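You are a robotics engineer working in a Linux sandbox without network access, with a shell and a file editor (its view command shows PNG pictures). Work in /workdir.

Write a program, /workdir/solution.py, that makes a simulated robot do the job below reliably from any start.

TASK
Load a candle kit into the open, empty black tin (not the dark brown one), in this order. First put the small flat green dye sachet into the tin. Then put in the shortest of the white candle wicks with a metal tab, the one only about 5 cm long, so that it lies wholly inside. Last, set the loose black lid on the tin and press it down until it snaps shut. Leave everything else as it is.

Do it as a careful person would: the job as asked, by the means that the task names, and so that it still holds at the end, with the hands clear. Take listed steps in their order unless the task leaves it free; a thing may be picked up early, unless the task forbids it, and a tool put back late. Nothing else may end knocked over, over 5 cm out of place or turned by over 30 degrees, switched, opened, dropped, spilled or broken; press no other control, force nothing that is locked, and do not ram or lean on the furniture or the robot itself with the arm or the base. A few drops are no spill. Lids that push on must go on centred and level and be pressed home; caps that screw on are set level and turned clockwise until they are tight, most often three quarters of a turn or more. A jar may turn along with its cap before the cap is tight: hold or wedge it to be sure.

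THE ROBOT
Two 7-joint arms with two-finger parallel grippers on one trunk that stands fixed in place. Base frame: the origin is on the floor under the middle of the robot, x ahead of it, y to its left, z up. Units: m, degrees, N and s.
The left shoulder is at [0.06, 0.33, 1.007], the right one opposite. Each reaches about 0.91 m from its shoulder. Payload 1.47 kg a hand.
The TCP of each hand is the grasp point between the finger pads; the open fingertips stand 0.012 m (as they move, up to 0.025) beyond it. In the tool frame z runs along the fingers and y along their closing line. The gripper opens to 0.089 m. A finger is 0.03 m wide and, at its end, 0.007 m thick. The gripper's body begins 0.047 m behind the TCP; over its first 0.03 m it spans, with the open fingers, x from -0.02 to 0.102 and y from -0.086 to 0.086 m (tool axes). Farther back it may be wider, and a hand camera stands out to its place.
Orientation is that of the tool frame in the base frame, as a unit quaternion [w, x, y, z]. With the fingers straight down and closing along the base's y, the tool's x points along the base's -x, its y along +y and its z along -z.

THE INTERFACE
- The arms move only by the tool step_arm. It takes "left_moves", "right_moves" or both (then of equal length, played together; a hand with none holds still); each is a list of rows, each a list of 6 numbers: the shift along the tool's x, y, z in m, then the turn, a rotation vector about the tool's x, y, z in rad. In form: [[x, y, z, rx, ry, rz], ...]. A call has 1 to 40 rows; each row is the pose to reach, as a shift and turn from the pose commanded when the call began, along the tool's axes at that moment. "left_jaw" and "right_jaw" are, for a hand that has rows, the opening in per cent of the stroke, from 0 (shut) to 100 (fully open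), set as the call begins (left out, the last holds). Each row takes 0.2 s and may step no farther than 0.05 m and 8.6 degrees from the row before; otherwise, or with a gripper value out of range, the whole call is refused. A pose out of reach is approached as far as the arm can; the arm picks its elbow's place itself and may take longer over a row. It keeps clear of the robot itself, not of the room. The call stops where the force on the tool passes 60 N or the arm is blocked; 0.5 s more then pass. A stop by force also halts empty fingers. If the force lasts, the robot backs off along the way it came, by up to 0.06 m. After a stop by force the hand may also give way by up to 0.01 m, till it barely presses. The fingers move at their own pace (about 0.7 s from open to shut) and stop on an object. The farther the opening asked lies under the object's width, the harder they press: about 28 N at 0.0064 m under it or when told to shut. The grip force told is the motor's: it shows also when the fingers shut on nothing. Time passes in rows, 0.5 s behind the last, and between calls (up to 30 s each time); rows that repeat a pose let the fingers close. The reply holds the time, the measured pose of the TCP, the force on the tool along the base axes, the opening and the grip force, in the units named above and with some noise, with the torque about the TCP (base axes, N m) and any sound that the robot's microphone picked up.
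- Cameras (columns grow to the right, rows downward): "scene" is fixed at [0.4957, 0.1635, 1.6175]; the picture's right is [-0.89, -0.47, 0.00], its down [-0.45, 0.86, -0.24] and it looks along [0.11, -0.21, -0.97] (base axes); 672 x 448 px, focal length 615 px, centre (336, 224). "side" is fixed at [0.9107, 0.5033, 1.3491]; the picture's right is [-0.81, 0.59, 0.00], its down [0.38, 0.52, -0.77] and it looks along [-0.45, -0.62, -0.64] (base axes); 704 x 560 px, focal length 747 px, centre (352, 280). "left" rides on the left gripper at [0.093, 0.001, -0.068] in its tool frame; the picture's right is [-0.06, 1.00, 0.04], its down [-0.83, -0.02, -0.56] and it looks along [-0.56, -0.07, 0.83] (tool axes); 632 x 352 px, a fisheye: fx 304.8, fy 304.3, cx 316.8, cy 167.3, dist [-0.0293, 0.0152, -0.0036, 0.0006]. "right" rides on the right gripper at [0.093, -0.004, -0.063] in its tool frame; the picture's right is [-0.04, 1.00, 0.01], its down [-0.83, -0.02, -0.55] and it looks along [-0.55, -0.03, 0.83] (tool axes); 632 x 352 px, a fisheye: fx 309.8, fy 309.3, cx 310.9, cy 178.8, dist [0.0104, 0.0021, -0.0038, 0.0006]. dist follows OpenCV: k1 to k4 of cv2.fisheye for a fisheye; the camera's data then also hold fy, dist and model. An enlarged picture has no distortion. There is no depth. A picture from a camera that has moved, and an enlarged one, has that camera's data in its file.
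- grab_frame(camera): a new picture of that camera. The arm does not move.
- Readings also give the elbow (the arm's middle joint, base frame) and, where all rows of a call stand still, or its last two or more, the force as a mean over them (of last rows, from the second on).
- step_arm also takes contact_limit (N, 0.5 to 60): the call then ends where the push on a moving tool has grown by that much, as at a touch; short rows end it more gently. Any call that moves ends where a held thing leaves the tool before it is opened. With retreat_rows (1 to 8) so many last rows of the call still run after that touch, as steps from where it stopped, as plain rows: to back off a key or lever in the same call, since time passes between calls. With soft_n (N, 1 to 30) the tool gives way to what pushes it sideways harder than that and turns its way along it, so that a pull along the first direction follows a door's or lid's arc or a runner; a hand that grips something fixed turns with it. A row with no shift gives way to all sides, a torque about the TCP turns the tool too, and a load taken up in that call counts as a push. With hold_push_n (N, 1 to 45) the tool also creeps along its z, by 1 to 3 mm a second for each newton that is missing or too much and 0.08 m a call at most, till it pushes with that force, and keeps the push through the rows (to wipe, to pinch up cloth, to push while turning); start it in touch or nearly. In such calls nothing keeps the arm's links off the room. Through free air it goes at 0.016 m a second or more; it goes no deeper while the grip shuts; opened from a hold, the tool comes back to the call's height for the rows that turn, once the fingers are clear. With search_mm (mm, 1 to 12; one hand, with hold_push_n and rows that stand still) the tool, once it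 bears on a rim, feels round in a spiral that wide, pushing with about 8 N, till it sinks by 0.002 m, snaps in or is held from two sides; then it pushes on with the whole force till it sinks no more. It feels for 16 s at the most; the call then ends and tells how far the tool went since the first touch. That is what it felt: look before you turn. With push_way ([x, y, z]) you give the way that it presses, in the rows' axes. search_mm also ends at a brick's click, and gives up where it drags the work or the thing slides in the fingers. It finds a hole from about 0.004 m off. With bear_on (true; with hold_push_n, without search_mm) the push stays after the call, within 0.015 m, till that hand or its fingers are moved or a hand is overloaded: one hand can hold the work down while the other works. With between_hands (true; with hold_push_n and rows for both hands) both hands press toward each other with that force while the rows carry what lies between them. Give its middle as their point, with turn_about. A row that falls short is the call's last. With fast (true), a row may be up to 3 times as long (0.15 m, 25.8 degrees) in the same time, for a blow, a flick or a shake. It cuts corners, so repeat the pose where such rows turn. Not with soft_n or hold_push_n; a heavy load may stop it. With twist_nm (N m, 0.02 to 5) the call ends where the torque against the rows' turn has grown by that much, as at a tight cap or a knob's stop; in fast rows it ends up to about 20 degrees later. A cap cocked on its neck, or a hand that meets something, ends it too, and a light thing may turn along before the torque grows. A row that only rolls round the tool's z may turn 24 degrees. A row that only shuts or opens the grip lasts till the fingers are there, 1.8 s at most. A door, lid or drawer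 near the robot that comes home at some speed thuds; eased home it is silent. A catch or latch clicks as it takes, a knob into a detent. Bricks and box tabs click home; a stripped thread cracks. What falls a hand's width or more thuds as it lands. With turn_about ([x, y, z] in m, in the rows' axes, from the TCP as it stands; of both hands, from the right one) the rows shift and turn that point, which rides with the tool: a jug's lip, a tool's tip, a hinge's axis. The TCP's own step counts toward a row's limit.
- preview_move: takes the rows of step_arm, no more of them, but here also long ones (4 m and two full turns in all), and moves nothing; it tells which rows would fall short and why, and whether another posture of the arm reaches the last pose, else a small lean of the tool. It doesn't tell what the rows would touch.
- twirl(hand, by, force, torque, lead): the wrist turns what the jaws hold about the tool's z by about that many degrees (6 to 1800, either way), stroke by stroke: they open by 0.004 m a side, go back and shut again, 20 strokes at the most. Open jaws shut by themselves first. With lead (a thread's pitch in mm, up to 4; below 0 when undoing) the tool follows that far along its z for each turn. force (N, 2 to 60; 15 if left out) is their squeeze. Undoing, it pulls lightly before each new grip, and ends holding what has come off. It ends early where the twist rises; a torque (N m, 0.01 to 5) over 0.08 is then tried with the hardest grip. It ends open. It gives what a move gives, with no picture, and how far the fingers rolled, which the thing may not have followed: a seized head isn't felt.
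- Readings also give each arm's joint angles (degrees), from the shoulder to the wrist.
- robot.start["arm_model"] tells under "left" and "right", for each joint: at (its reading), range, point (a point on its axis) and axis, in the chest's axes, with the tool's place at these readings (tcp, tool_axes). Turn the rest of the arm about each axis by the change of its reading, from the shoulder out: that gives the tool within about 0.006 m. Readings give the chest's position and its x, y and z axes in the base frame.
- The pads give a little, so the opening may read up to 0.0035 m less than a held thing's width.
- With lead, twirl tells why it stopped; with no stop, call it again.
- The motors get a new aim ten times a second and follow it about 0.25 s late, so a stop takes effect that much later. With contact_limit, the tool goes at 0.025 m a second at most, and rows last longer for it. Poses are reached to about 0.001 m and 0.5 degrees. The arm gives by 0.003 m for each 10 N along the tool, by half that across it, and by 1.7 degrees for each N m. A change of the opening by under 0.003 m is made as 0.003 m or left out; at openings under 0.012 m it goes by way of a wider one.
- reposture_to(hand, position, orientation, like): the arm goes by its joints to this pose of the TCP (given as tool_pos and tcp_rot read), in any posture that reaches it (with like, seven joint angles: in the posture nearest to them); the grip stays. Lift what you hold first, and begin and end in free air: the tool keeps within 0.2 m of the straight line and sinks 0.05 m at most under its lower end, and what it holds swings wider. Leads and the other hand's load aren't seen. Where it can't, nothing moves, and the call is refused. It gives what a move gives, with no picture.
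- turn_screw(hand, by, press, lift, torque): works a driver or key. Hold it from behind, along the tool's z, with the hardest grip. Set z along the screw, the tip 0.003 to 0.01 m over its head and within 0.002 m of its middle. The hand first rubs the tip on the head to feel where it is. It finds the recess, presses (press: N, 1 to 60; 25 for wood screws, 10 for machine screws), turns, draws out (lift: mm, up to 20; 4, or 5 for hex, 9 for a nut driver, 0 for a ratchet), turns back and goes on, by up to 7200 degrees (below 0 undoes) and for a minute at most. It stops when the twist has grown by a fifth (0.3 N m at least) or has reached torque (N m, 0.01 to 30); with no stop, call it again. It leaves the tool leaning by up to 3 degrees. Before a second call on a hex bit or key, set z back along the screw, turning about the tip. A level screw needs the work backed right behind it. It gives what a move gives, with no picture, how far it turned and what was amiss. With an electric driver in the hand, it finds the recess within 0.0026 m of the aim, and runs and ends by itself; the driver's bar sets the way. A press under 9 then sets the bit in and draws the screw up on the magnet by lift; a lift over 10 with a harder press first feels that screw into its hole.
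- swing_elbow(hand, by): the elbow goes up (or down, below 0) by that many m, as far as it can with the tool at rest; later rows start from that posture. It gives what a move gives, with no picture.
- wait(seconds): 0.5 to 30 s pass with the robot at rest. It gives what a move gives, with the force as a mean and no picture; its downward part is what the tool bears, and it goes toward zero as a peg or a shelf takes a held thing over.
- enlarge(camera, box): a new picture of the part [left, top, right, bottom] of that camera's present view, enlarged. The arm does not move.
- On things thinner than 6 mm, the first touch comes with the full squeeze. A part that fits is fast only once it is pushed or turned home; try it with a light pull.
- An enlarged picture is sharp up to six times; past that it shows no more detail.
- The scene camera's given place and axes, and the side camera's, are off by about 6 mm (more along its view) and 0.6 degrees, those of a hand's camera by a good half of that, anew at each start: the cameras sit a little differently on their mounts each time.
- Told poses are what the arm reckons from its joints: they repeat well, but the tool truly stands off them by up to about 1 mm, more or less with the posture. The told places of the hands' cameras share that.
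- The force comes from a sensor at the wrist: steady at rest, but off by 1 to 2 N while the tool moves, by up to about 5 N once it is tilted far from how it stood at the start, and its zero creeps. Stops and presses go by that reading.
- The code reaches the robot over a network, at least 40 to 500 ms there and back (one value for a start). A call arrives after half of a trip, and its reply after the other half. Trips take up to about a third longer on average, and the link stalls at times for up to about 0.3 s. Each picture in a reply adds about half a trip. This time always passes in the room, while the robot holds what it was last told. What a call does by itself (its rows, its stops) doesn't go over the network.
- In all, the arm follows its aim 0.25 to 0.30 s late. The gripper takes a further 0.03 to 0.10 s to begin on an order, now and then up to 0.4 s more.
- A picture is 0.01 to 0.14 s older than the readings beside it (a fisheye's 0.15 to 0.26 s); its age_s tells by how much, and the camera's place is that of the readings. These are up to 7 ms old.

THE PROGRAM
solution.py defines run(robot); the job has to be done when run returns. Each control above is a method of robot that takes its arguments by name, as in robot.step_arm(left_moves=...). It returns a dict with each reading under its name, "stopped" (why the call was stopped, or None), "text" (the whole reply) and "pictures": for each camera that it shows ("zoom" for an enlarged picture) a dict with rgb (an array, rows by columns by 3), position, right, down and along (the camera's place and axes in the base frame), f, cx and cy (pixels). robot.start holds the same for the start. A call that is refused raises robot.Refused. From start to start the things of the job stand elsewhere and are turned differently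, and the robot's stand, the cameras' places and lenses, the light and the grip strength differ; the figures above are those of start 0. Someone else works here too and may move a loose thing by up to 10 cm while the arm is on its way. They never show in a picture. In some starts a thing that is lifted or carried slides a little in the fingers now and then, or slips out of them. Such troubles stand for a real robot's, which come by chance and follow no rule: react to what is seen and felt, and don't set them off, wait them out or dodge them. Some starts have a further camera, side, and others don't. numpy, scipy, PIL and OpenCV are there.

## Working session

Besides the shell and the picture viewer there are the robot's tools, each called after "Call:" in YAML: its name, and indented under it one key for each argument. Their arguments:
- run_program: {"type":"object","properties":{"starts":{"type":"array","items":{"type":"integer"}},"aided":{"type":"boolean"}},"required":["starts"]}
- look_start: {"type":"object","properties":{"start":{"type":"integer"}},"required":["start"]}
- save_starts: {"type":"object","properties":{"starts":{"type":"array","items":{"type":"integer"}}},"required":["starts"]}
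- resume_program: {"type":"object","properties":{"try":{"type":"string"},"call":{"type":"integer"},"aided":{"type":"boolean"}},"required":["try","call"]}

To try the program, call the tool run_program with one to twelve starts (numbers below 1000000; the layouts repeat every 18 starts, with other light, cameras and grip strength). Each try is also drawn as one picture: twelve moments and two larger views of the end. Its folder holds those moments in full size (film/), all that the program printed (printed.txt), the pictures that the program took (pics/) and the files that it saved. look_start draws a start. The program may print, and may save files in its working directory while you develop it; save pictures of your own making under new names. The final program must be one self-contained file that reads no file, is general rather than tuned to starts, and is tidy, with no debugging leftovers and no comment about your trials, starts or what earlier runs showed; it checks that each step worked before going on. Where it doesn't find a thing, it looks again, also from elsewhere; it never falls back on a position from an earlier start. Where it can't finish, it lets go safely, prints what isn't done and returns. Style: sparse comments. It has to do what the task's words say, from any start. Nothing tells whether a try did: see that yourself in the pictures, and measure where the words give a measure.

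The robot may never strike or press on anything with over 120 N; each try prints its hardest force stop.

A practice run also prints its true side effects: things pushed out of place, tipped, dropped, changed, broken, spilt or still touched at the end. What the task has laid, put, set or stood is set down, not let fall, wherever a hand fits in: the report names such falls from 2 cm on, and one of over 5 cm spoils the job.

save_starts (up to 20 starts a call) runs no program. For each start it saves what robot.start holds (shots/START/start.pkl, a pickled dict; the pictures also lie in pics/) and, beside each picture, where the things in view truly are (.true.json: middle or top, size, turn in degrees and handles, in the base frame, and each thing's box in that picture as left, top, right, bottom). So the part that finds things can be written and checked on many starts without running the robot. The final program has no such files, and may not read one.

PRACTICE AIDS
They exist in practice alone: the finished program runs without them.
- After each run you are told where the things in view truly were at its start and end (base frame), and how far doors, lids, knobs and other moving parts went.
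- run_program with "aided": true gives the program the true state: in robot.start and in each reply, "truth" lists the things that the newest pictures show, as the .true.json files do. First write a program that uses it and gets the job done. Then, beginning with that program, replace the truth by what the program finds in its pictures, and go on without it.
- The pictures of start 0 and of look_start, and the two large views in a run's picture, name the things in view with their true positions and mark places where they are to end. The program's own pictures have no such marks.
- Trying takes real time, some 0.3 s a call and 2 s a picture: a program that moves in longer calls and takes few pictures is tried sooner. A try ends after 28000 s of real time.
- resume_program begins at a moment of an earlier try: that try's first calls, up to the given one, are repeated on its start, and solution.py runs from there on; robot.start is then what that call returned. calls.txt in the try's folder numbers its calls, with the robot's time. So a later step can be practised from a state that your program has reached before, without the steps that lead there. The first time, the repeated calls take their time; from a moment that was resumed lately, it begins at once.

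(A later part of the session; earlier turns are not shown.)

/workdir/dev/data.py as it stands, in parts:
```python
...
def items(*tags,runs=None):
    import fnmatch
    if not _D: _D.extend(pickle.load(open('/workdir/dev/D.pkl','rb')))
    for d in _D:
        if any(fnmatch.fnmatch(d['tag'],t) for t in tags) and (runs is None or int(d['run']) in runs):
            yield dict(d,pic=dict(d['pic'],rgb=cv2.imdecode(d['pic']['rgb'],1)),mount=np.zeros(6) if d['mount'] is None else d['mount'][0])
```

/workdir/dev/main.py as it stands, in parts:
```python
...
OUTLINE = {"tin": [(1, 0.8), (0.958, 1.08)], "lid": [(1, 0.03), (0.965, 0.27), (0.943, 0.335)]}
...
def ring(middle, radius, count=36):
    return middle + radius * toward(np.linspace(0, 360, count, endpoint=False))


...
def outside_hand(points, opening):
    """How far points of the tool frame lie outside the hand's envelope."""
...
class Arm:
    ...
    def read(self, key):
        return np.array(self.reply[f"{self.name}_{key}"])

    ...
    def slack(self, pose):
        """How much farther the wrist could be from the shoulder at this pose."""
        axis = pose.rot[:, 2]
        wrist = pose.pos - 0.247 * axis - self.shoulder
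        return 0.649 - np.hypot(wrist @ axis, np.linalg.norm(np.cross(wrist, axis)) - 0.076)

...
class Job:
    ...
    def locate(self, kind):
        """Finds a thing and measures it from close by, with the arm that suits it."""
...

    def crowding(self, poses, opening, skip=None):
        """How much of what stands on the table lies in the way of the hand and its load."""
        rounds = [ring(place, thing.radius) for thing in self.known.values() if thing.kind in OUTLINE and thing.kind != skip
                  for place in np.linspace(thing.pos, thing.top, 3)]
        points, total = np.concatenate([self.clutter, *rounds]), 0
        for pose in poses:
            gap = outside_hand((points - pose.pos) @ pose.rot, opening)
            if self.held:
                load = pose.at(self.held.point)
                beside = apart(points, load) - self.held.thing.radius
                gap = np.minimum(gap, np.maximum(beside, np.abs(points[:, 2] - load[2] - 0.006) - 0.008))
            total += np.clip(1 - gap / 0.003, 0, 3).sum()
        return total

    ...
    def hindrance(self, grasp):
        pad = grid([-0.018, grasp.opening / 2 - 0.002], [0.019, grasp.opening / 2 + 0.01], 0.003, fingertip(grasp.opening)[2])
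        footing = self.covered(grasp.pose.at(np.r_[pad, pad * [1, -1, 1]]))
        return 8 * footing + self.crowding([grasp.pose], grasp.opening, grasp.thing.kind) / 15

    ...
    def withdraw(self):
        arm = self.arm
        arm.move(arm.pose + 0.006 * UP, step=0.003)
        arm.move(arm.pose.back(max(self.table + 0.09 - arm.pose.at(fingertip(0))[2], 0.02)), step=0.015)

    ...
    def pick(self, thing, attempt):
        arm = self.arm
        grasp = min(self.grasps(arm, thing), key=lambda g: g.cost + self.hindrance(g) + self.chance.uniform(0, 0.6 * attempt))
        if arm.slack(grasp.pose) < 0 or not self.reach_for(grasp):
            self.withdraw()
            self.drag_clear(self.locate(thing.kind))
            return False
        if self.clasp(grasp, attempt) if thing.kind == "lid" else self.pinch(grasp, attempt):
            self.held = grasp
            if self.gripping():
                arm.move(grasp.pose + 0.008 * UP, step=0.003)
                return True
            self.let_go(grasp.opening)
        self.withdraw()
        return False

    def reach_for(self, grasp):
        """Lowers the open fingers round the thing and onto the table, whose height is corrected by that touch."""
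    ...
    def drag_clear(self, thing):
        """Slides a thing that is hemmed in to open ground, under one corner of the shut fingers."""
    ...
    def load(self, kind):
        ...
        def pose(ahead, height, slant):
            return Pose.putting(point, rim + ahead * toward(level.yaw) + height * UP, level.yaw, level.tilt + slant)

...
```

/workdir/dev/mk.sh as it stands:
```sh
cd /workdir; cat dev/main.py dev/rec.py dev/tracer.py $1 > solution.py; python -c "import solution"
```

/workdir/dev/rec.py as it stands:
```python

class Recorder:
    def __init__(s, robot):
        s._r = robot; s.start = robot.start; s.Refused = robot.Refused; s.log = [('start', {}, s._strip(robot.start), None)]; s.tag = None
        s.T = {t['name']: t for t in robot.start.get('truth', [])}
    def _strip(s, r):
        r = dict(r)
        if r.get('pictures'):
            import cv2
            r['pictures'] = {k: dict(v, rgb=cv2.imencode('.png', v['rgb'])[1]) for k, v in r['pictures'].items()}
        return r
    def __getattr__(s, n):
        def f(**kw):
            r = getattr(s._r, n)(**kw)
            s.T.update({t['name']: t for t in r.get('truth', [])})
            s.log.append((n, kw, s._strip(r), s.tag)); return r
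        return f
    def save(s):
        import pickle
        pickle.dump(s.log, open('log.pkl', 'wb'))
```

```bash
cd /workdir; grep -vE '^ *[0-9]* *\. |=fit|inspect|is_as_tall' runs/024_start60/trace.txt | cut -c1-110; awk '/ drag_clear/,/=pick/' runs/024_start60/trace.txt | cut -c1-130;  awk '/ place_wick/,/=place_wick/' runs/024_start60/trace.txt | cut -c1-130
```

```text
  0 locate  tin
 16 =locate  -> <tin [ 0.6171 -0.037   0.6784] d60.7 s1.00 y0>
 16 locate  sachet
 26 =locate  -> <sachet [ 0.5533 -0.0392  0.6784] d31.3 s0.04 y116>
 26 pick  <sachet [ 0.5533 -0.0392  0.6784] d31.3 s0.04 y116> 0
 26  reach_for  <G <[ 0.5538 -0.039   0.7071] y26 t25> o40 c0.0>
 29   set_table  0.6791359282625555
 29  =reach_for  -> True
 29  pinch  <G <[ 0.5538 -0.039   0.7079] y26 t25> o40 c0.0> 0
 31  =pinch  -> True
 32 =pick  -> True
 32 place_sachet 
 32  carry_over_tin  <[ 0.6176 -0.0368  0.7651] y28 t25>
 35  =carry_over_tin  -> True
 38 =place_sachet  -> True
 38 put_back 
 38 is_inside  sachet True
 38  locate  tin
 41  =locate  -> <tin [ 0.6173 -0.0374  0.6791] d60.4 s1.00 y0>
 41 =is_inside  -> True
 41 locate  wick
 43 =locate  -> <wick [0.6271 0.0117 0.6791] d44.7 s7.34 y180>
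 43 pick  <wick [0.6271 0.0117 0.6791] d44.7 s7.34 y180> 0
 43  reach_for  <G <[0.6271 0.0117 0.7035] y-0 t0> o16 c0.5>
 45  =reach_for  -> False
 47  locate  wick
 50  =locate  -> <wick [0.6269 0.0117 0.6791] d44.4 s7.30 y180>
 50  drag_clear  <wick [0.6269 0.0117 0.6791] d44.4 s7.30 y180>
 56 =pick  -> False
 56 locate  wick
 61 =locate  -> <wick [0.6281 0.0438 0.6791] d42.2 s10.79 y156>
 61 pick  <wick [0.6281 0.0438 0.6791] d42.2 s10.79 y156> 1
 61  reach_for  <G <[0.6281 0.0438 0.7035] y-24 t0> o24 c0.2>
 64   set_table  0.6796127888249335
 64  =reach_for  -> True
 64  pinch  <G <[0.6281 0.0438 0.704 ] y-24 t0> o24 c0.2> 1
 66  =pinch  -> True
 67 =pick  -> True
 67 place_wick 
 67  carry_over_tin  <[ 0.6121 -0.0402  0.7568] y28 t14>
 70  =carry_over_tin  -> True
 78 =place_wick  -> True
 78 put_back 
 78 is_inside  wick True
 78  locate  tin
 81  =locate  -> <tin [ 0.6149 -0.038   0.6796] d60.3 s1.00 y0>
 81 =is_inside  -> True
 81 locate  lid
 85 =locate  -> <lid [ 0.7288 -0.1279  0.6796] d62.3 s1.00 y0>
 85 pick  <lid [ 0.7288 -0.1279  0.6796] d62.3 s1.00 y0> 0
 85  reach_for  <G <[ 0.729  -0.1279  0.7048] y0 t28> o76 c0.0>
 88   set_table  0.6786713297010032
 88  =reach_for  -> True
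 88  clasp  <G <[ 0.729  -0.1279  0.7039] y0 t28> o76 c0.0> 0
 91  =clasp  -> True
 92 =pick  -> True
 92 place_lid 
 92  line_up_lid 
 96  =line_up_lid  -> <[ 0.6159 -0.0386  0.7386] y103 t28>
 96  seat_lid  <[ 0.6159 -0.0386  0.7386] y103 t28> 12
105  =seat_lid  -> True
109 put_back 
109 lid_on_tin 
112 =lid_on_tin  -> True
112 press  [ 0.615  -0.037   0.7173]
126 put_back 
 50  drag_clear  <wick [0.6269 0.0117 0.6791] d44.4 s7.30 y180>
 51   . r <[0.6356 0.0119 0.7875] y1 t15> e[-0.3  0.1 -0.1] F[-0.1  0.4  0.3] w0.0/20.8  
 52   . r <[0.6356 0.0119 0.7015] y1 t15> e[0.3 0.2 6.7] F[-0.1  0.2  1.1] w0.0/20.3  STOP d): the force on the tool changed by as
 53   . r <[0.6359 0.0121 0.7062] y1 t15> e[0.2 0.2 1.9] F[-1.2 -0.4  3.5] w0.0/20.6  
 54   . r <[0.6359 0.0471 0.7062] y1 t15> e[ 0.6 -0.6  1.8] F[-0.2 -2.1  4.5] w0.0/21.0  
 55   . r <[0.6359 0.0471 0.7122] y1 t15> e[-0.1  0.9  0.4] F[-0.2 -0.3  0.3] w0.0/20.9  
 56   . r <[0.6155 0.0467 0.7898] y1 t15> e[-1.1  0.5 -0.7] F[0.1 0.  0.3] w0.0/20.5  
 56 =pick  -> False
 67 place_wick 
 67  carry_over_tin  <[ 0.6121 -0.0402  0.7568] y28 t14>
 68   . r <[0.6281 0.0438 0.7568] y-24 t0> e[-0.9 -0.6 -0.3] F[-0.2 -0.1  0.5] w2.1/23.4  
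 69   . r <[ 0.6121 -0.0402  0.7568] y28 t14> e[-0.8 -0.3  0.3] F[-0.2  0.   0.5] w2.1/23.9  
 70   =fit  <tin [ 0.6173 -0.0374  0.6796] d60.4 s1.00 y0> 0.005 0.001 0.0003 -> <tin [ 0.6183 -0.0367  0.6798] d60.4 s0.75 y0>
 70  =carry_over_tin  -> True
 71  . r <[ 0.6165 -0.0378  0.7538] y28 t14> e[-0.8 -0.5 -0.6] F[ 0.  -0.1  0.6] w2.1/24.2  
 72  . r <[ 0.6165 -0.0378  0.7388] y28 t14> e[-0.6 -0.4 -0.2] F[0.1 0.3 0.8] w2.1/24.6  
 73  . r <[ 0.6103 -0.0411  0.7358] y28 t14> e[-0.9 -0.1  0.1] F[ 0.  -0.2  0.7] w2.1/24.3  
 74  . r <[ 0.6103 -0.0411  0.7238] y28 t14> e[-0.8  0.3  0.4] F[-0.1  0.1  0.1] w2.1/24.8  
 75  . r <[ 0.613  -0.0397  0.7103] y28 t14> e[-0.9 -0.4  1.9] F[0.3 0.  0.9] w2.1/24.0  STOP ): the force on the tool changed by 
 76  . r <[ 0.6121 -0.0401  0.7142] y27 t14> e[-0.4 -0.3 -0.1] F[ 0.3 -0.2  0.6] w2.1/24.7  
 77  . r <[ 0.6121 -0.0401  0.7142] y27 t14> e[-0.3 -0.1  0.2] F[0.  0.1 0.5] w12.9/0.0  
 78  . r <[ 0.6121 -0.0401  0.7492] y27 t14> e[-0.5 -0.2  0.2] F[ 0.1  0.  -0.1] w12.9/0.1  
 78 =place_wick  -> True
```

```bash
cd /workdir; python - <<'E'
s=open('dev/main.py').read()
def rep(a,b):
    global s
    assert s.count(a)==1,(s.count(a),a); s=s.replace(a,b)
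if 'def walls(' not in s:
  rep('''    def crowding(self, poses, opening, skip=None):
        """How much of what stands on the table lies in the way of the hand and its load."""
        rounds = [ring(place, thing.radius) for thing in self.known.values() if thing.kind in OUTLINE and thing.kind != skip
                  for place in np.linspace(thing.pos, thing.top, 3)]
        points, total = np.concatenate([self.clutter, *rounds]), 0
''','''    def walls(self, skip):
        rounds = [thing for kind, thing in self.known.items() if kind in OUTLINE and kind != skip]
        rings = [ring(place, thing.radius) for thing in rounds for place in np.linspace(thing.pos, thing.top, 3)]
        return np.reshape(rings, (-1, 3))

    def hemmed_in(self, grasp):
        points = (self.walls(grasp.thing.kind) - grasp.pose.pos) @ grasp.pose.rot
        return np.any(outside_hand(points, grasp.opening) < 0)

    def crowding(self, poses, opening, skip):
        """How much of what stands on the table lies in the way of the hand and its load."""
        points, total = np.r_[self.clutter, self.walls(skip)], 0
''')
  rep("return 8 * footing + self.crowding([grasp.pose], grasp.opening, grasp.thing.kind) / 15","crowding = self.crowding([grasp.pose], grasp.opening, grasp.thing.kind)\n        return 8 * footing + crowding / 15 + 3 * self.hemmed_in(grasp)")
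  rep('''        if arm.slack(grasp.pose) < 0 or not self.reach_for(grasp):
            self.withdraw()
            self.drag_clear(self.locate(thing.kind))
            return False
''','''        if arm.slack(grasp.pose) < 0 or self.hemmed_in(grasp):
            self.drag_clear(thing)
            return False
        if not self.reach_for(grasp):
            self.withdraw()
            self.drag_clear(self.locate(thing.kind))
            return False
''')
  open('dev/main.py','w').write(s)
E
sh dev/mk.sh
```

```text
(no output)
```

Call:
run_program:
  starts: [62,63,64,65,66,67,68,69,70,71]

```text
start 62: the program ran to its end; ended at 227 s after 112 calls; force stops 0; side effects: none; picture: runs/025_start62/film.png
truly, at the start (base frame, m): green dye sachet middle [0.672, 0.149, 0.767], turned -96.0 degrees; black tin middle [0.617, -0.015, 0.784], turned -75.0 degrees; very short tabbed candle wick middle [0.579, 0.259, 0.769], turned 115.0 degrees
truly, at the end (base frame, m): green dye sachet middle [0.615, -0.011, 0.771], turned -122.0 degrees; black tin middle [0.617, -0.014, 0.784], turned -75.0 degrees; very short tabbed candle wick middle [0.617, -0.011, 0.774], turned 141.0 degrees; scale power key middle [0.617, 0.428, 0.789], slid to -0.0 (shut 0.0, open 0.001); scale tare key middle [0.623, 0.409, 0.789], slid to -0.0 (shut 0.0, open 0.001); scale unit key middle [0.63, 0.389, 0.789], slid to -0.0 (shut 0.0, open 0.001)
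truly, parts that move: scale power key slides from 0 (shut) to 1 (open) mm: -0 at the start, -0 to -0 on the way, -0 at the end; scale tare key slides from 0 (shut) to 1 (open) mm: -0 at the start, -0 to -0 on the way, -0 at the end; scale unit key slides from 0 (shut) to 1 (open) mm: -0 at the start, -0 to -0 on the way, -0 at the end; thermometer power key slides from 0 (shut) to 1 (open) mm: -0 at the start, -0 to -0 on the way, -0 at the end; thermometer unit key slides from 0 (shut) to 1 (open) mm: -0 at the start, -0 to -0 on the way, -0 at the end; lighter button slides from 0 (shut) to 4 (open) mm: -0 at the start, -0 to -0 on the way, -0 at the end
The sachet and the wick are in the tin, and its lid has snapped shut.
calls 113 picks 3 lineups 1 presses 1 tucks 0 drags 0

start 63: the program ran to its end; ended at 204 s after 97 calls; force stops 0; side effects: none; picture: runs/025_start63/film.png
truly, at the start (base frame, m): green dye sachet middle [0.647, 0.055, 0.793], turned -79.0 degrees; black tin middle [0.63, -0.085, 0.811], turned 33.0 degrees; very short tabbed candle wick middle [0.666, -0.182, 0.795], turned 2.0 degrees
truly, at the end (base frame, m): green dye sachet middle [0.629, -0.086, 0.797], turned -68.0 degrees; black tin middle [0.63, -0.086, 0.811], turned 32.0 degrees; very short tabbed candle wick middle [0.634, -0.088, 0.8], turned 19.0 degrees; scale unit key middle [0.655, 0.324, 0.815], slid to -0.0 (shut 0.0, open 0.001); scale tare key middle [0.67, 0.34, 0.815], slid to -0.0 (shut 0.0, open 0.001); scale power key middle [0.684, 0.356, 0.815], slid to -0.0 (shut 0.0, open 0.001); dark blue rag middle [0.647, -0.303, 0.799], its own corners [[0.551, -0.239, 0.794], [0.601, -0.222, 0.796], [0.748, -0.308, 0.794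], [0.722, -0.259, 0.794]], 55% lying open
truly, parts that move: scale unit key slides from 0 (shut) to 1 (open) mm: -0 at the start, -0 to -0 on the way, -0 at the end; scale tare key slides from 0 (shut) to 1 (open) mm: -0 at the start, -0 to -0 on the way, -0 at the end; scale power key slides from 0 (shut) to 1 (open) mm: -0 at the start, -0 to -0 on the way, -0 at the end; lighter button slides from 0 (shut) to 4 (open) mm: -0 at the start, -0 to -0 on the way, -0 at the end; thermometer power key slides from 0 (shut) to 1 (open) mm: -0 at the start, -0 to -0 on the way, -0 at the end; thermometer unit key slides from 0 (shut) to 1 (open) mm: -0 at the start, -0 to -0 on the way, -0 at the end
The sachet and the wick are in the tin, and its lid has snapped shut.
calls 98 picks 3 lineups 1 presses 0 tucks 0 drags 0

start 64: the program ran to its end; ended at 229 s after 112 calls; force stops 0; side effects: none; picture: runs/025_start64/film.png
truly, at the start (base frame, m): green dye sachet middle [0.58, -0.04, 0.714], turned -138.0 degrees; black tin middle [0.628, -0.125, 0.73], turned -145.0 degrees; very short tabbed candle wick middle [0.597, 0.098, 0.716], turned -73.0 degrees; scale tare key middle [0.663, 0.246, 0.734], slid to -0.0 (shut 0.0, open 0.001); scale unit key middle [0.673, 0.23, 0.734], slid to -0.0 (shut 0.0, open 0.001); scale power key middle [0.652, 0.262, 0.734], slid to -0.0 (shut 0.0, open 0.001); white paper serviette middle [0.717, 0.139, 0.715], its own corners [[0.65, 0.166, 0.714], [0.657, 0.173, 0.714], [0.777, 0.179, 0.714], [0.768, 0.184, 0.714]], 53% lying open; white kitchen scale middle [0.707, 0.315, 0.73], turned -57.0 degrees; dark blue rag middle [0.679, -0.255, 0.72], its own corners [[0.592, -0.201, 0.716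], [0.636, -0.184, 0.717], [0.771, -0.256, 0.715], [0.746, -0.213, 0.716]], 55% lying open; wick sticker middle [0.807, 0.117, 0.714], turned -135.0 degrees
truly, at the end (base frame, m): green dye sachet middle [0.626, -0.12, 0.718], turned -72.0 degrees; black tin middle [0.626, -0.124, 0.73], turned -146.0 degrees; very short tabbed candle wick middle [0.625, -0.12, 0.72], turned -170.0 degrees; scale power key middle [0.652, 0.262, 0.734], slid to -0.0 (shut 0.0, open 0.001); scale tare key middle [0.663, 0.246, 0.734], slid to -0.0 (shut 0.0, open 0.001); scale unit key middle [0.673, 0.23, 0.734], slid to -0.0 (shut 0.0, open 0.001); white kitchen scale middle [0.707, 0.315, 0.73], turned -57.0 degrees
truly, parts that move: scale tare key slides from 0 (shut) to 1 (open) mm: -0 at the start, -0 to -0 on the way, -0 at the end; scale unit key slides from 0 (shut) to 1 (open) mm: -0 at the start, -0 to -0 on the way, -0 at the end; scale power key slides from 0 (shut) to 1 (open) mm: -0 at the start, -0 to -0 on the way, -0 at the end; thermometer unit key slides from 0 (shut) to 1 (open) mm: -0 at the start, -0 to -0 on the way, -0 at the end; thermometer power key slides from 0 (shut) to 1 (open) mm: -0 at the start, -0 to -0 on the way, -0 at the end
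The sachet and the wick are in the tin, and its lid has snapped shut.
calls 113 picks 3 lineups 1 presses 1 tucks 0 drags 0

start 65: the program ran to its end; ended at 276 s after 135 calls; force stops 0; side effects: none; picture: runs/025_start65/film.png
truly, at the start (base frame, m): green dye sachet middle [0.748, 0.15, 0.773], turned -125.0 degrees; black tin middle [0.653, -0.04, 0.791], turned -110.0 degrees; very short tabbed candle wick middle [0.624, 0.236, 0.775], turned -85.0 degrees; scale unit key middle [0.577, 0.334, 0.795], slid to -0.0 (shut 0.0, open 0.001); scale tare key middle [0.574, 0.355, 0.795], slid to -0.0 (shut 0.0, open 0.001); scale power key middle [0.57, 0.376, 0.795], slid to -0.0 (shut 0.0, open 0.001); white kitchen scale middle [0.648, 0.406, 0.79], turned -80.0 degrees; white paper serviette middle [0.711, 0.238, 0.774], its own corners [[0.635, 0.258, 0.772], [0.642, 0.266, 0.773], [0.771, 0.29, 0.773], [0.761, 0.294, 0.773]], 53% lying open
truly, at the end (base frame, m): green dye sachet middle [0.65, -0.037, 0.777], turned -124.0 degrees; black tin middle [0.65, -0.038, 0.791], turned -112.0 degrees; very short tabbed candle wick middle [0.649, -0.045, 0.78], turned -38.0 degrees; scale power key middle [0.57, 0.376, 0.795], slid to -0.0 (shut 0.0, open 0.001); scale tare key middle [0.574, 0.355, 0.795], slid to -0.0 (shut 0.0, open 0.001); scale unit key middle [0.577, 0.334, 0.795], slid to -0.0 (shut 0.0, open 0.001); white kitchen scale middle [0.648, 0.406, 0.79], turned -80.0 degrees
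truly, parts that move: scale unit key slides from 0 (shut) to 1 (open) mm: -0 at the start, -0 to -0 on the way, -0 at the end; scale tare key slides from 0 (shut) to 1 (open) mm: -0 at the start, -0 to -0 on the way, -0 at the end; scale power key slides from 0 (shut) to 1 (open) mm: -0 at the start, -0 to -0 on the way, -0 at the end; thermometer power key slides from 0 (shut) to 1 (open) mm: -0 at the start, -0 to -0 on the way, -0 at the end; thermometer unit key slides from 0 (shut) to 1 (open) mm: -0 at the start, -0 to -0 on the way, -0 at the end; lighter button slides from 0 (shut) to 4 (open) mm: -0 at the start, -0 to -0 on the way, -0 at the end
The sachet and the wick are in the tin, and its lid has snapped shut.
calls 136 picks 3 lineups 1 presses 1 tucks 0 drags 0

start 66: the program ran to its end; ended at 374 s after 199 calls; force stops 0; side effects: none; picture: runs/025_start66/film.png
truly, at the start (base frame, m): green dye sachet middle [0.589, -0.055, 0.762], turned -121.0 degrees; black tin middle [0.752, 0.004, 0.779], turned -113.0 degrees; very short tabbed candle wick middle [0.601, -0.133, 0.764], turned -62.0 degrees; scale unit key middle [0.615, 0.303, 0.784], slid to -0.0 (shut 0.0, open 0.001); scale tare key middle [0.615, 0.323, 0.784], slid to -0.0 (shut 0.0, open 0.001); scale power key middle [0.616, 0.344, 0.784], slid to -0.0 (shut 0.0, open 0.001); white paper serviette middle [0.739, 0.193, 0.763], its own corners [[0.666, 0.217, 0.761], [0.673, 0.225, 0.762], [0.801, 0.24, 0.762], [0.791, 0.245, 0.762]], 53% lying open; white kitchen scale middle [0.696, 0.359, 0.779], turned -91.0 degrees; dark blue rag middle [0.728, -0.231, 0.768], its own corners [[0.63, -0.179, 0.763], [0.676, -0.158, 0.765], [0.826, -0.226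, 0.763], [0.796, -0.181, 0.763]], 55% lying open; wick sticker middle [0.827, 0.18, 0.761], turned -85.0 degrees
truly, at the end (base frame, m): green dye sachet middle [0.751, 0.002, 0.766], turned -57.0 degrees; black tin middle [0.75, 0.004, 0.779], turned -114.0 degrees; very short tabbed candle wick middle [0.759, -0.001, 0.769], turned 45.0 degrees; scale power key middle [0.616, 0.344, 0.784], slid to -0.0 (shut 0.0, open 0.001); scale tare key middle [0.615, 0.323, 0.784], slid to -0.0 (shut 0.0, open 0.001); scale unit key middle [0.615, 0.303, 0.784], slid to -0.0 (shut 0.0, open 0.001); white kitchen scale middle [0.696, 0.359, 0.779], turned -91.0 degrees
truly, parts that move: scale unit key slides from 0 (shut) to 1 (open) mm: -0 at the start, -0 to -0 on the way, -0 at the end; scale tare key slides from 0 (shut) to 1 (open) mm: -0 at the start, -0 to -0 on the way, -0 at the end; scale power key slides from 0 (shut) to 1 (open) mm: -0 at the start, -0 to -0 on the way, -0 at the end; thermometer unit key slides from 0 (shut) to 1 (open) mm: -0 at the start, -0 to -0 on the way, -0 at the end; thermometer power key slides from 0 (shut) to 1 (open) mm: -0 at the start, -0 to -0 on the way, -0 at the end; lighter button slides from 0 (shut) to 4 (open) mm: -0 at the start, -0 to -0 on the way, -0 at the end
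The sachet and the wick are in the tin, and its lid has snapped shut.
calls 200 picks 4 lineups 1 presses 4 tucks 0 drags 0

start 67: the program ran to its end; ended at 220 s after 132 calls; force stops 0; side effects: none; picture: runs/025_start67/film.png
truly, at the start (base frame, m): green dye sachet middle [0.643, -0.396, 0.789], turned -18.0 degrees; black tin middle [0.571, -0.623, 0.807], turned 151.0 degrees; very short tabbed candle wick middle [0.408, -0.46, 0.791], turned -87.0 degrees; crumpled tissue middle [0.523, 0.035, 0.801]; white paper serviette middle [0.548, -0.416, 0.79], its own corners [[0.474, -0.388, 0.788], [0.482, -0.38, 0.789], [0.614, -0.371, 0.789], [0.604, -0.365, 0.789]], 53% lying open; scale power key middle [0.475, -0.187, 0.811], slid to -0.0 (shut 0.0, open 0.001); scale tare key middle [0.463, -0.205, 0.811], slid to -0.0 (shut 0.0, open 0.001); scale unit key middle [0.451, -0.222, 0.811], slid to -0.0 (shut 0.0, open 0.001); wick sticker middle [0.641, -0.434, 0.788], turned -122.0 degrees; white kitchen scale middle [0.552, -0.22, 0.806], turned -125.0 degrees; wooden craft stick middle [0.699, -0.565, 0.849], turned -133.0 degrees; wooden craft stick middle [0.719, -0.482, 0.852], turned -144.0 degrees; wooden craft stick middle [0.727, -0.514, 0.851], turned 143.0 degrees; purple wax bowl middle [0.729, -0.534, 0.819], turned -21.0 degrees; black tin lid middle [0.605, -0.728, 0.794], turned -62.0 degrees; wooden craft stick middle [0.752, -0.568, 0.852], turned -137.0 degrees
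truly, at the end (base frame, m): green dye sachet middle [0.643, -0.396, 0.789], turned -18.0 degrees; black tin middle [0.571, -0.623, 0.807], turned 151.0 degrees; very short tabbed candle wick middle [0.408, -0.46, 0.791], turned -87.0 degrees; scale unit key middle [0.451, -0.222, 0.811], slid to -0.0 (shut 0.0, open 0.001); white paper serviette middle [0.548, -0.416, 0.79], its own corners [[0.474, -0.388, 0.788], [0.482, -0.38, 0.789], [0.614, -0.371, 0.789], [0.604, -0.365, 0.789]], 53% lying open; scale tare key middle [0.463, -0.205, 0.811], slid to -0.0 (shut 0.0, open 0.001); scale power key middle [0.475, -0.187, 0.811], slid to -0.0 (shut 0.0, open 0.001); sponge middle [0.59, 0.436, 0.805]; teaspoon middle [0.513, 0.569, 0.796], turned -67.0 degrees; white kitchen scale middle [0.552, -0.22, 0.806], turned -125.0 degrees; wick sticker middle [0.641, -0.434, 0.788], turned -122.0 degrees; wax crumb middle [0.681, -0.395, 0.789], turned -140.0 degrees; wooden craft stick middle [0.719, -0.482, 0.852], turned -144.0 degrees; wooden craft stick middle [0.699, -0.565, 0.849], turned -133.0 degrees; wooden craft stick middle [0.727, -0.514, 0.851], turned 143.0 degrees; right peg jaw middle [0.604, 0.635, 0.799], turned to -0.0 degrees (shut 0.0, open 15.0)
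truly, parts that move: scale power key slides from 0 (shut) to 1 (open) mm: -0 at the start, -0 to -0 on the way, -0 at the end; scale tare key slides from 0 (shut) to 1 (open) mm: -0 at the start, -0 to -0 on the way, -0 at the end; scale unit key slides from 0 (shut) to 1 (open) mm: -0 at the start, -0 to -0 on the way, -0 at the end; right peg jaw turns from 0 (shut) to 15 (open) degrees: -0 at the start, -0 to -0 on the way, -0 at the end; thermometer power key slides from 0 (shut) to 1 (open) mm: -0 at the start, -0 to -0 on the way, -0 at the end; lighter button slides from 0 (shut) to 4 (open) mm: -0 at the start, -0 to -0 on the way, -0 at the end; thermometer unit key slides from 0 (shut) to 1 (open) mm: -0 at the start, -0 to -0 on the way, -0 at the end; left peg jaw turns from 0 (shut) to 15 (open) degrees: -0 at the start, -0 to -0 on the way, -0 at the end
Stopped, as the tin was not found. Not done: find the tin; put the dye sachet into the tin; put the short wick into the tin; shut the tin with its lid.
calls 133 picks 0 lineups 0 presses 0 tucks 0 drags 0

start 68: the program ran to its end; ended at 239 s after 114 calls; force stops 0; side effects: none; picture: runs/025_start68/film.png
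truly, at the start (base frame, m): green dye sachet middle [0.579, 0.173, 0.796], turned 142.0 degrees; black tin middle [0.56, -0.106, 0.814], turned -73.0 degrees; very short tabbed candle wick middle [0.573, 0.087, 0.799], turned -75.0 degrees; dark blue rag middle [0.665, -0.227, 0.802], its own corners [[0.563, -0.172, 0.798], [0.612, -0.15, 0.799], [0.768, -0.222, 0.797], [0.737, -0.175, 0.798]], 55% lying open; white paper serviette middle [0.68, 0.217, 0.797], its own corners [[0.604, 0.243, 0.795], [0.611, 0.251, 0.796], [0.745, 0.265, 0.796], [0.735, 0.271, 0.796]], 53% lying open; scale unit key middle [0.58, 0.429, 0.819], slid to -0.0 (shut 0.0, open 0.001)
truly, at the end (base frame, m): green dye sachet middle [0.557, -0.1, 0.8], turned 113.0 degrees; black tin middle [0.559, -0.106, 0.814], turned -73.0 degrees; very short tabbed candle wick middle [0.556, -0.102, 0.804], turned -157.0 degrees; scale unit key middle [0.58, 0.429, 0.819], slid to -0.0 (shut 0.0, open 0.001); scale tare key middle [0.594, 0.445, 0.819], slid to -0.0 (shut 0.0, open 0.001); scale power key middle [0.608, 0.461, 0.819], slid to -0.0 (shut 0.0, open 0.001); white kitchen scale middle [0.682, 0.417, 0.814], turned -132.0 degrees; black tin lid middle [0.559, -0.106, 0.829], turned -63.0 degrees; dark blue rag middle [0.665, -0.227, 0.802], its own corners [[0.563, -0.172, 0.798], [0.612, -0.15, 0.799], [0.768, -0.222, 0.797], [0.737, -0.175, 0.798]], 55% lying open
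truly, parts that move: scale unit key slides from 0 (shut) to 1 (open) mm: -0 at the start, -0 to -0 on the way, -0 at the end; scale tare key slides from 0 (shut) to 1 (open) mm: -0 at the start, -0 to -0 on the way, -0 at the end; scale power key slides from 0 (shut) to 1 (open) mm: -0 at the start, -0 to -0 on the way, -0 at the end; thermometer power key slides from 0 (shut) to 1 (open) mm: -0 at the start, -0 to -0 on the way, -0 at the end; thermometer unit key slides from 0 (shut) to 1 (open) mm: -0 at the start, -0 to -0 on the way, -0 at the end; lighter button slides from 0 (shut) to 4 (open) mm: -0 at the start, -0 to -0 on the way, -0 at the end
The sachet and the wick are in the tin, and its lid has snapped shut.
calls 115 picks 3 lineups 1 presses 1 tucks 0 drags 0

start 69: the program ran to its end; ended at 210 s after 108 calls; force stops 0; side effects: none; picture: runs/025_start69/film.png
truly, at the start (base frame, m): green dye sachet middle [0.672, 0.014, 0.772], turned -169.0 degrees; black tin middle [0.635, -0.168, 0.79], turned 13.0 degrees; very short tabbed candle wick middle [0.544, -0.155, 0.775], turned -14.0 degrees; dark blue rag middle [0.636, -0.305, 0.778], its own corners [[0.544, -0.239, 0.774], [0.594, -0.223, 0.775], [0.737, -0.313, 0.774], [0.712, -0.263, 0.774]], 55% lying open; scale unit key middle [0.658, 0.218, 0.794], slid to -0.0 (shut 0.0, open 0.001); scale tare key middle [0.658, 0.239, 0.794], slid to -0.0 (shut 0.0, open 0.001)
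truly, at the end (base frame, m): green dye sachet middle [0.631, -0.17, 0.776], turned 106.0 degrees; black tin middle [0.631, -0.169, 0.79], turned 13.0 degrees; very short tabbed candle wick middle [0.634, -0.173, 0.779], turned 11.0 degrees; dark blue rag middle [0.636, -0.305, 0.778], its own corners [[0.544, -0.239, 0.774], [0.594, -0.223, 0.775], [0.737, -0.313, 0.774], [0.712, -0.263, 0.774]], 55% lying open; black tin lid middle [0.631, -0.169, 0.805], turned -116.0 degrees; scale power key middle [0.659, 0.26, 0.794], slid to -0.0 (shut 0.0, open 0.001); scale tare key middle [0.658, 0.239, 0.794], slid to -0.0 (shut 0.0, open 0.001)
truly, parts that move: scale unit key slides from 0 (shut) to 1 (open) mm: -0 at the start, -0 to -0 on the way, -0 at the end; scale tare key slides from 0 (shut) to 1 (open) mm: -0 at the start, -0 to -0 on the way, -0 at the end; scale power key slides from 0 (shut) to 1 (open) mm: -0 at the start, -0 to -0 on the way, -0 at the end; lighter button slides from 0 (shut) to 4 (open) mm: -0 at the start, -0 to -0 on the way, -0 at the end; thermometer power key slides from 0 (shut) to 1 (open) mm: -0 at the start, -0 to -0 on the way, -0 at the end; thermometer unit key slides from 0 (shut) to 1 (open) mm: -0 at the start, -0 to -0 on the way, -0 at the end
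The sachet and the wick are in the tin, and its lid has snapped shut.
calls 109 picks 3 lineups 1 presses 1 tucks 0 drags 0

start 70: the program ran to its end; ended at 255 s after 140 calls; force stops 0; side effects: none; picture: runs/025_start70/film.png
truly, at the start (base frame, m): green dye sachet middle [0.611, 0.194, 0.796], turned 82.0 degrees; black tin middle [0.507, 0.011, 0.814], turned 101.0 degrees; very short tabbed candle wick middle [0.674, 0.134, 0.799], turned 64.0 degrees; scale unit key middle [0.521, 0.409, 0.819], slid to -0.0 (shut 0.0, open 0.001); scale tare key middle [0.524, 0.43, 0.819], slid to -0.0 (shut 0.0, open 0.001); scale power key middle [0.527, 0.451, 0.819], slid to -0.0 (shut 0.0, open 0.001); white paper serviette middle [0.659, 0.279, 0.797], its own corners [[0.582, 0.3, 0.796], [0.589, 0.308, 0.796], [0.72, 0.332, 0.797], [0.71, 0.337, 0.796]], 53% lying open; white kitchen scale middle [0.612, 0.456, 0.814], turned -98.0 degrees; dark blue rag middle [0.675, -0.162, 0.803], its own corners [[0.57, -0.114, 0.798], [0.617, -0.089, 0.799], [0.776, -0.15, 0.798], [0.742, -0.106, 0.798]], 55% lying open; wick sticker middle [0.751, 0.269, 0.796], turned -84.0 degrees
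truly, at the end (base frame, m): green dye sachet middle [0.505, 0.014, 0.801], turned 126.0 degrees; black tin middle [0.504, 0.014, 0.814], turned 100.0 degrees; very short tabbed candle wick middle [0.504, 0.011, 0.804], turned -36.0 degrees; scale unit key middle [0.521, 0.409, 0.819], slid to -0.0 (shut 0.0, open 0.001); scale tare key middle [0.524, 0.43, 0.819], slid to -0.0 (shut 0.0, open 0.001); scale power key middle [0.527, 0.451, 0.819], slid to -0.0 (shut 0.0, open 0.001); white kitchen scale middle [0.612, 0.456, 0.814], turned -98.0 degrees; white paper serviette middle [0.659, 0.279, 0.797], its own corners [[0.582, 0.3, 0.796], [0.589, 0.308, 0.796], [0.72, 0.332, 0.797], [0.71, 0.337, 0.796]], 53% lying open
truly, parts that move: scale unit key slides from 0 (shut) to 1 (open) mm: -0 at the start, -0 to -0 on the way, -0 at the end; scale tare key slides from 0 (shut) to 1 (open) mm: -0 at the start, -0 to -0 on the way, -0 at the end; scale power key slides from 0 (shut) to 1 (open) mm: -0 at the start, -0 to -0 on the way, -0 at the end; thermometer power key slides from 0 (shut) to 1 (open) mm: -0 at the start, -0 to -0 on the way, -0 at the end; thermometer unit key slides from 0 (shut) to 1 (open) mm: -0 at the start, -0 to -0 on the way, -0 at the end; lighter button slides from 0 (shut) to 4 (open) mm: -0 at the start, -0 to -0 on the way, -0 at the end
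The sachet and the wick are in the tin, and its lid has snapped shut.
calls 141 picks 3 lineups 1 presses 1 tucks 0 drags 0

start 71: the program ran to its end; ended at 190 s after 103 calls; force stops 0; side effects: none; picture: runs/025_start71/film.png
truly, at the start (base frame, m): green dye sachet middle [0.629, -0.162, 0.694], turned 25.0 degrees; black tin middle [0.696, -0.072, 0.71], turned 160.0 degrees; very short tabbed candle wick middle [0.624, 0.052, 0.696], turned -119.0 degrees; dark blue rag middle [0.67, -0.287, 0.699], its own corners [[0.585, -0.231, 0.695], [0.629, -0.215, 0.696], [0.759, -0.29, 0.695], [0.736, -0.246, 0.695]], 55% lying open; scale unit key middle [0.637, 0.239, 0.714], slid to -0.0 (shut 0.0, open 0.001); scale tare key middle [0.638, 0.258, 0.714], slid to -0.0 (shut 0.0, open 0.001); scale power key middle [0.639, 0.277, 0.714], slid to -0.0 (shut 0.0, open 0.001); black tin lid middle [0.77, -0.175, 0.698], turned -129.0 degrees; waxy gold tin middle [0.816, -0.31, 0.712], turned -121.0 degrees; white kitchen scale middle [0.713, 0.287, 0.709], turned -94.0 degrees; white paper serviette middle [0.715, 0.101, 0.695], its own corners [[0.65, 0.129, 0.693], [0.658, 0.136, 0.693], [0.775, 0.139, 0.694], [0.767, 0.144, 0.694]], 53% lying open
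truly, at the end (base frame, m): green dye sachet middle [0.696, -0.073, 0.697], turned 111.0 degrees; black tin middle [0.696, -0.073, 0.71], turned 159.0 degrees; very short tabbed candle wick middle [0.694, -0.071, 0.7], turned -164.0 degrees; dark blue rag middle [0.67, -0.287, 0.699], its own corners [[0.585, -0.231, 0.695], [0.629, -0.215, 0.696], [0.759, -0.29, 0.695], [0.736, -0.246, 0.695]], 55% lying open; scale power key middle [0.639, 0.277, 0.714], slid to -0.0 (shut 0.0, open 0.001); scale tare key middle [0.638, 0.258, 0.714], slid to -0.0 (shut 0.0, open 0.001); scale unit key middle [0.637, 0.239, 0.714], slid to -0.0 (shut 0.0, open 0.001)
truly, parts that move: scale unit key slides from 0 (shut) to 1 (open) mm: -0 at the start, -0 to -0 on the way, -0 at the end; scale tare key slides from 0 (shut) to 1 (open) mm: -0 at the start, -0 to -0 on the way, -0 at the end; scale power key slides from 0 (shut) to 1 (open) mm: -0 at the start, -0 to -0 on the way, -0 at the end; thermometer power key slides from 0 (shut) to 1 (open) mm: -0 at the start, -0 to -0 on the way, -0 at the end; thermometer unit key slides from 0 (shut) to 1 (open) mm: -0 at the start, -0 to -0 on the way, -0 at the end; lighter button slides from 0 (shut) to 4 (open) mm: -0 at the start, -0 to -0 on the way, -0 at the end
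The sachet and the wick are in the tin, and its lid has snapped shut.
calls 104 picks 3 lineups 1 presses 1 tucks 0 drags 0
```

```bash
cd /workdir; ls runs | tail -15; cat runs/025_start67/printed.txt | head -50; grep -vE '^ *[0-9]* *\. |=fit' runs/025_start67/trace.txt | cut -c1-200 | head -60
```

```text
020_start54
021_start54
022_start54
023_start54
024_start60
025_start62
025_start63
025_start64
025_start65
025_start66
025_start67
025_start68
025_start69
025_start70
025_start71
Stopped, as the tin was not found. Not done: find the tin; put the dye sachet into the tin; put the short wick into the tin; shut the tin with its lid.
calls 133 picks 0 lineups 0 presses 0 tucks 0 drags 0
  3 survey  [[ 0.6055 -0.7335  0.7592]
 [ 0.574  -0.636   0.7592]
 [ 0.6464 -0.3977  0.7592]
 21  set_table  0.8037390867131763
 21 locate  tin
 21  inspect  <tin [ 0.586  -0.6125  0.8037] d50.0 s0.10 y0>
 23   is_as_tall  <tin [ 0.573  -0.6215  0.8037] d64.9 s0.93 y0>
 25   =is_as_tall  -> False
 28  inspect  <tin [ 0.6025 -0.708   0.8037] d65.0 s0.99 y0>
 30   is_as_tall  <tin [ 0.6048 -0.7245  0.8037] d60.2 s0.95 y0>
 32   =is_as_tall  -> False
 32  inspect  <tin [ 0.5725 -0.6165  0.8037] d65.0 s0.96 y0>
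 34   is_as_tall  <tin [ 0.5721 -0.6221  0.8037] d64.8 s0.93 y0>
 36   =is_as_tall  -> False
 36  inspect  <tin [ 0.3415 -0.6645  0.8037] d50.0 s0.39 y0>
 41  inspect  <tin [ 0.5815 -0.638   0.8037] d68.0 s0.71 y0>
 43   is_as_tall  <tin [ 0.5727 -0.6237  0.8037] d64.9 s1.00 y0>
 45   =is_as_tall  -> False
 45  inspect  <tin [ 0.28   -0.545   0.8037] d56.0 s0.49 y0>
 49  inspect  <tin [ 0.3745 -0.392   0.8037] d50.0 s0.46 y0>
 56  inspect  <tin [ 0.598  -0.7225  0.8037] d59.0 s1.00 y0>
 58   is_as_tall  <tin [ 0.6036 -0.727   0.8037] d59.9 s1.00 y0>
 60   =is_as_tall  -> False
 60  inspect  <tin [ 0.571  -0.628   0.8037] d65.0 s0.93 y0>
 62   is_as_tall  <tin [ 0.5715 -0.623   0.8037] d64.6 s1.00 y0>
 64   =is_as_tall  -> False
 67  inspect  <tin [ 0.585  -0.6265  0.8037] d65.0 s0.64 y0>
 69   is_as_tall  <tin [ 0.5727 -0.6229  0.8037] d64.8 s1.00 y0>
 71   =is_as_tall  -> False
 74  inspect  <tin [ 0.5975 -0.6955  0.8037] d62.0 s0.97 y0>
 78   is_as_tall  <tin [ 0.6047 -0.727   0.8037] d59.9 s1.00 y0>
 80   =is_as_tall  -> False
 80  inspect  <tin [ 0.572  -0.6145  0.8037] d65.0 s0.94 y0>
 82   is_as_tall  <tin [ 0.5719 -0.6222  0.8037] d64.7 s0.93 y0>
 84   =is_as_tall  -> False
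 84  inspect  <tin [ 0.356  -0.775   0.8037] d50.0 s0.39 y0>
 91  inspect  <tin [ 0.6205 -0.6945  0.8037] d62.0 s0.94 y0>
 95   is_as_tall  <tin [ 0.6048 -0.727   0.8037] d60.0 s1.00 y0>
 97   =is_as_tall  -> False
105  inspect  <tin [ 0.6025 -0.708   0.8037] d65.0 s0.99 y0>
107   is_as_tall  <tin [ 0.6047 -0.7244  0.8037] d60.2 s0.96 y0>
109   =is_as_tall  -> False
109  inspect  <tin [ 0.5725 -0.6165  0.8037] d65.0 s0.95 y0>
111   is_as_tall  <tin [ 0.572  -0.6218  0.8037] d64.8 s0.93 y0>
113   =is_as_tall  -> False
113  inspect  <tin [ 0.3415 -0.663   0.8037] d50.0 s0.39 y0>
118  inspect  <tin [ 0.5815 -0.638   0.8037] d68.0 s0.70 y0>
120   is_as_tall  <tin [ 0.5726 -0.6235  0.8037] d64.9 s1.00 y0>
122   =is_as_tall  -> False
122  inspect  <tin [ 0.28   -0.545   0.8037] d56.0 s0.49 y0>
126  inspect  <tin [ 0.3745 -0.392   0.8037] d50.0 s0.46 y0>
130 put_back 
```

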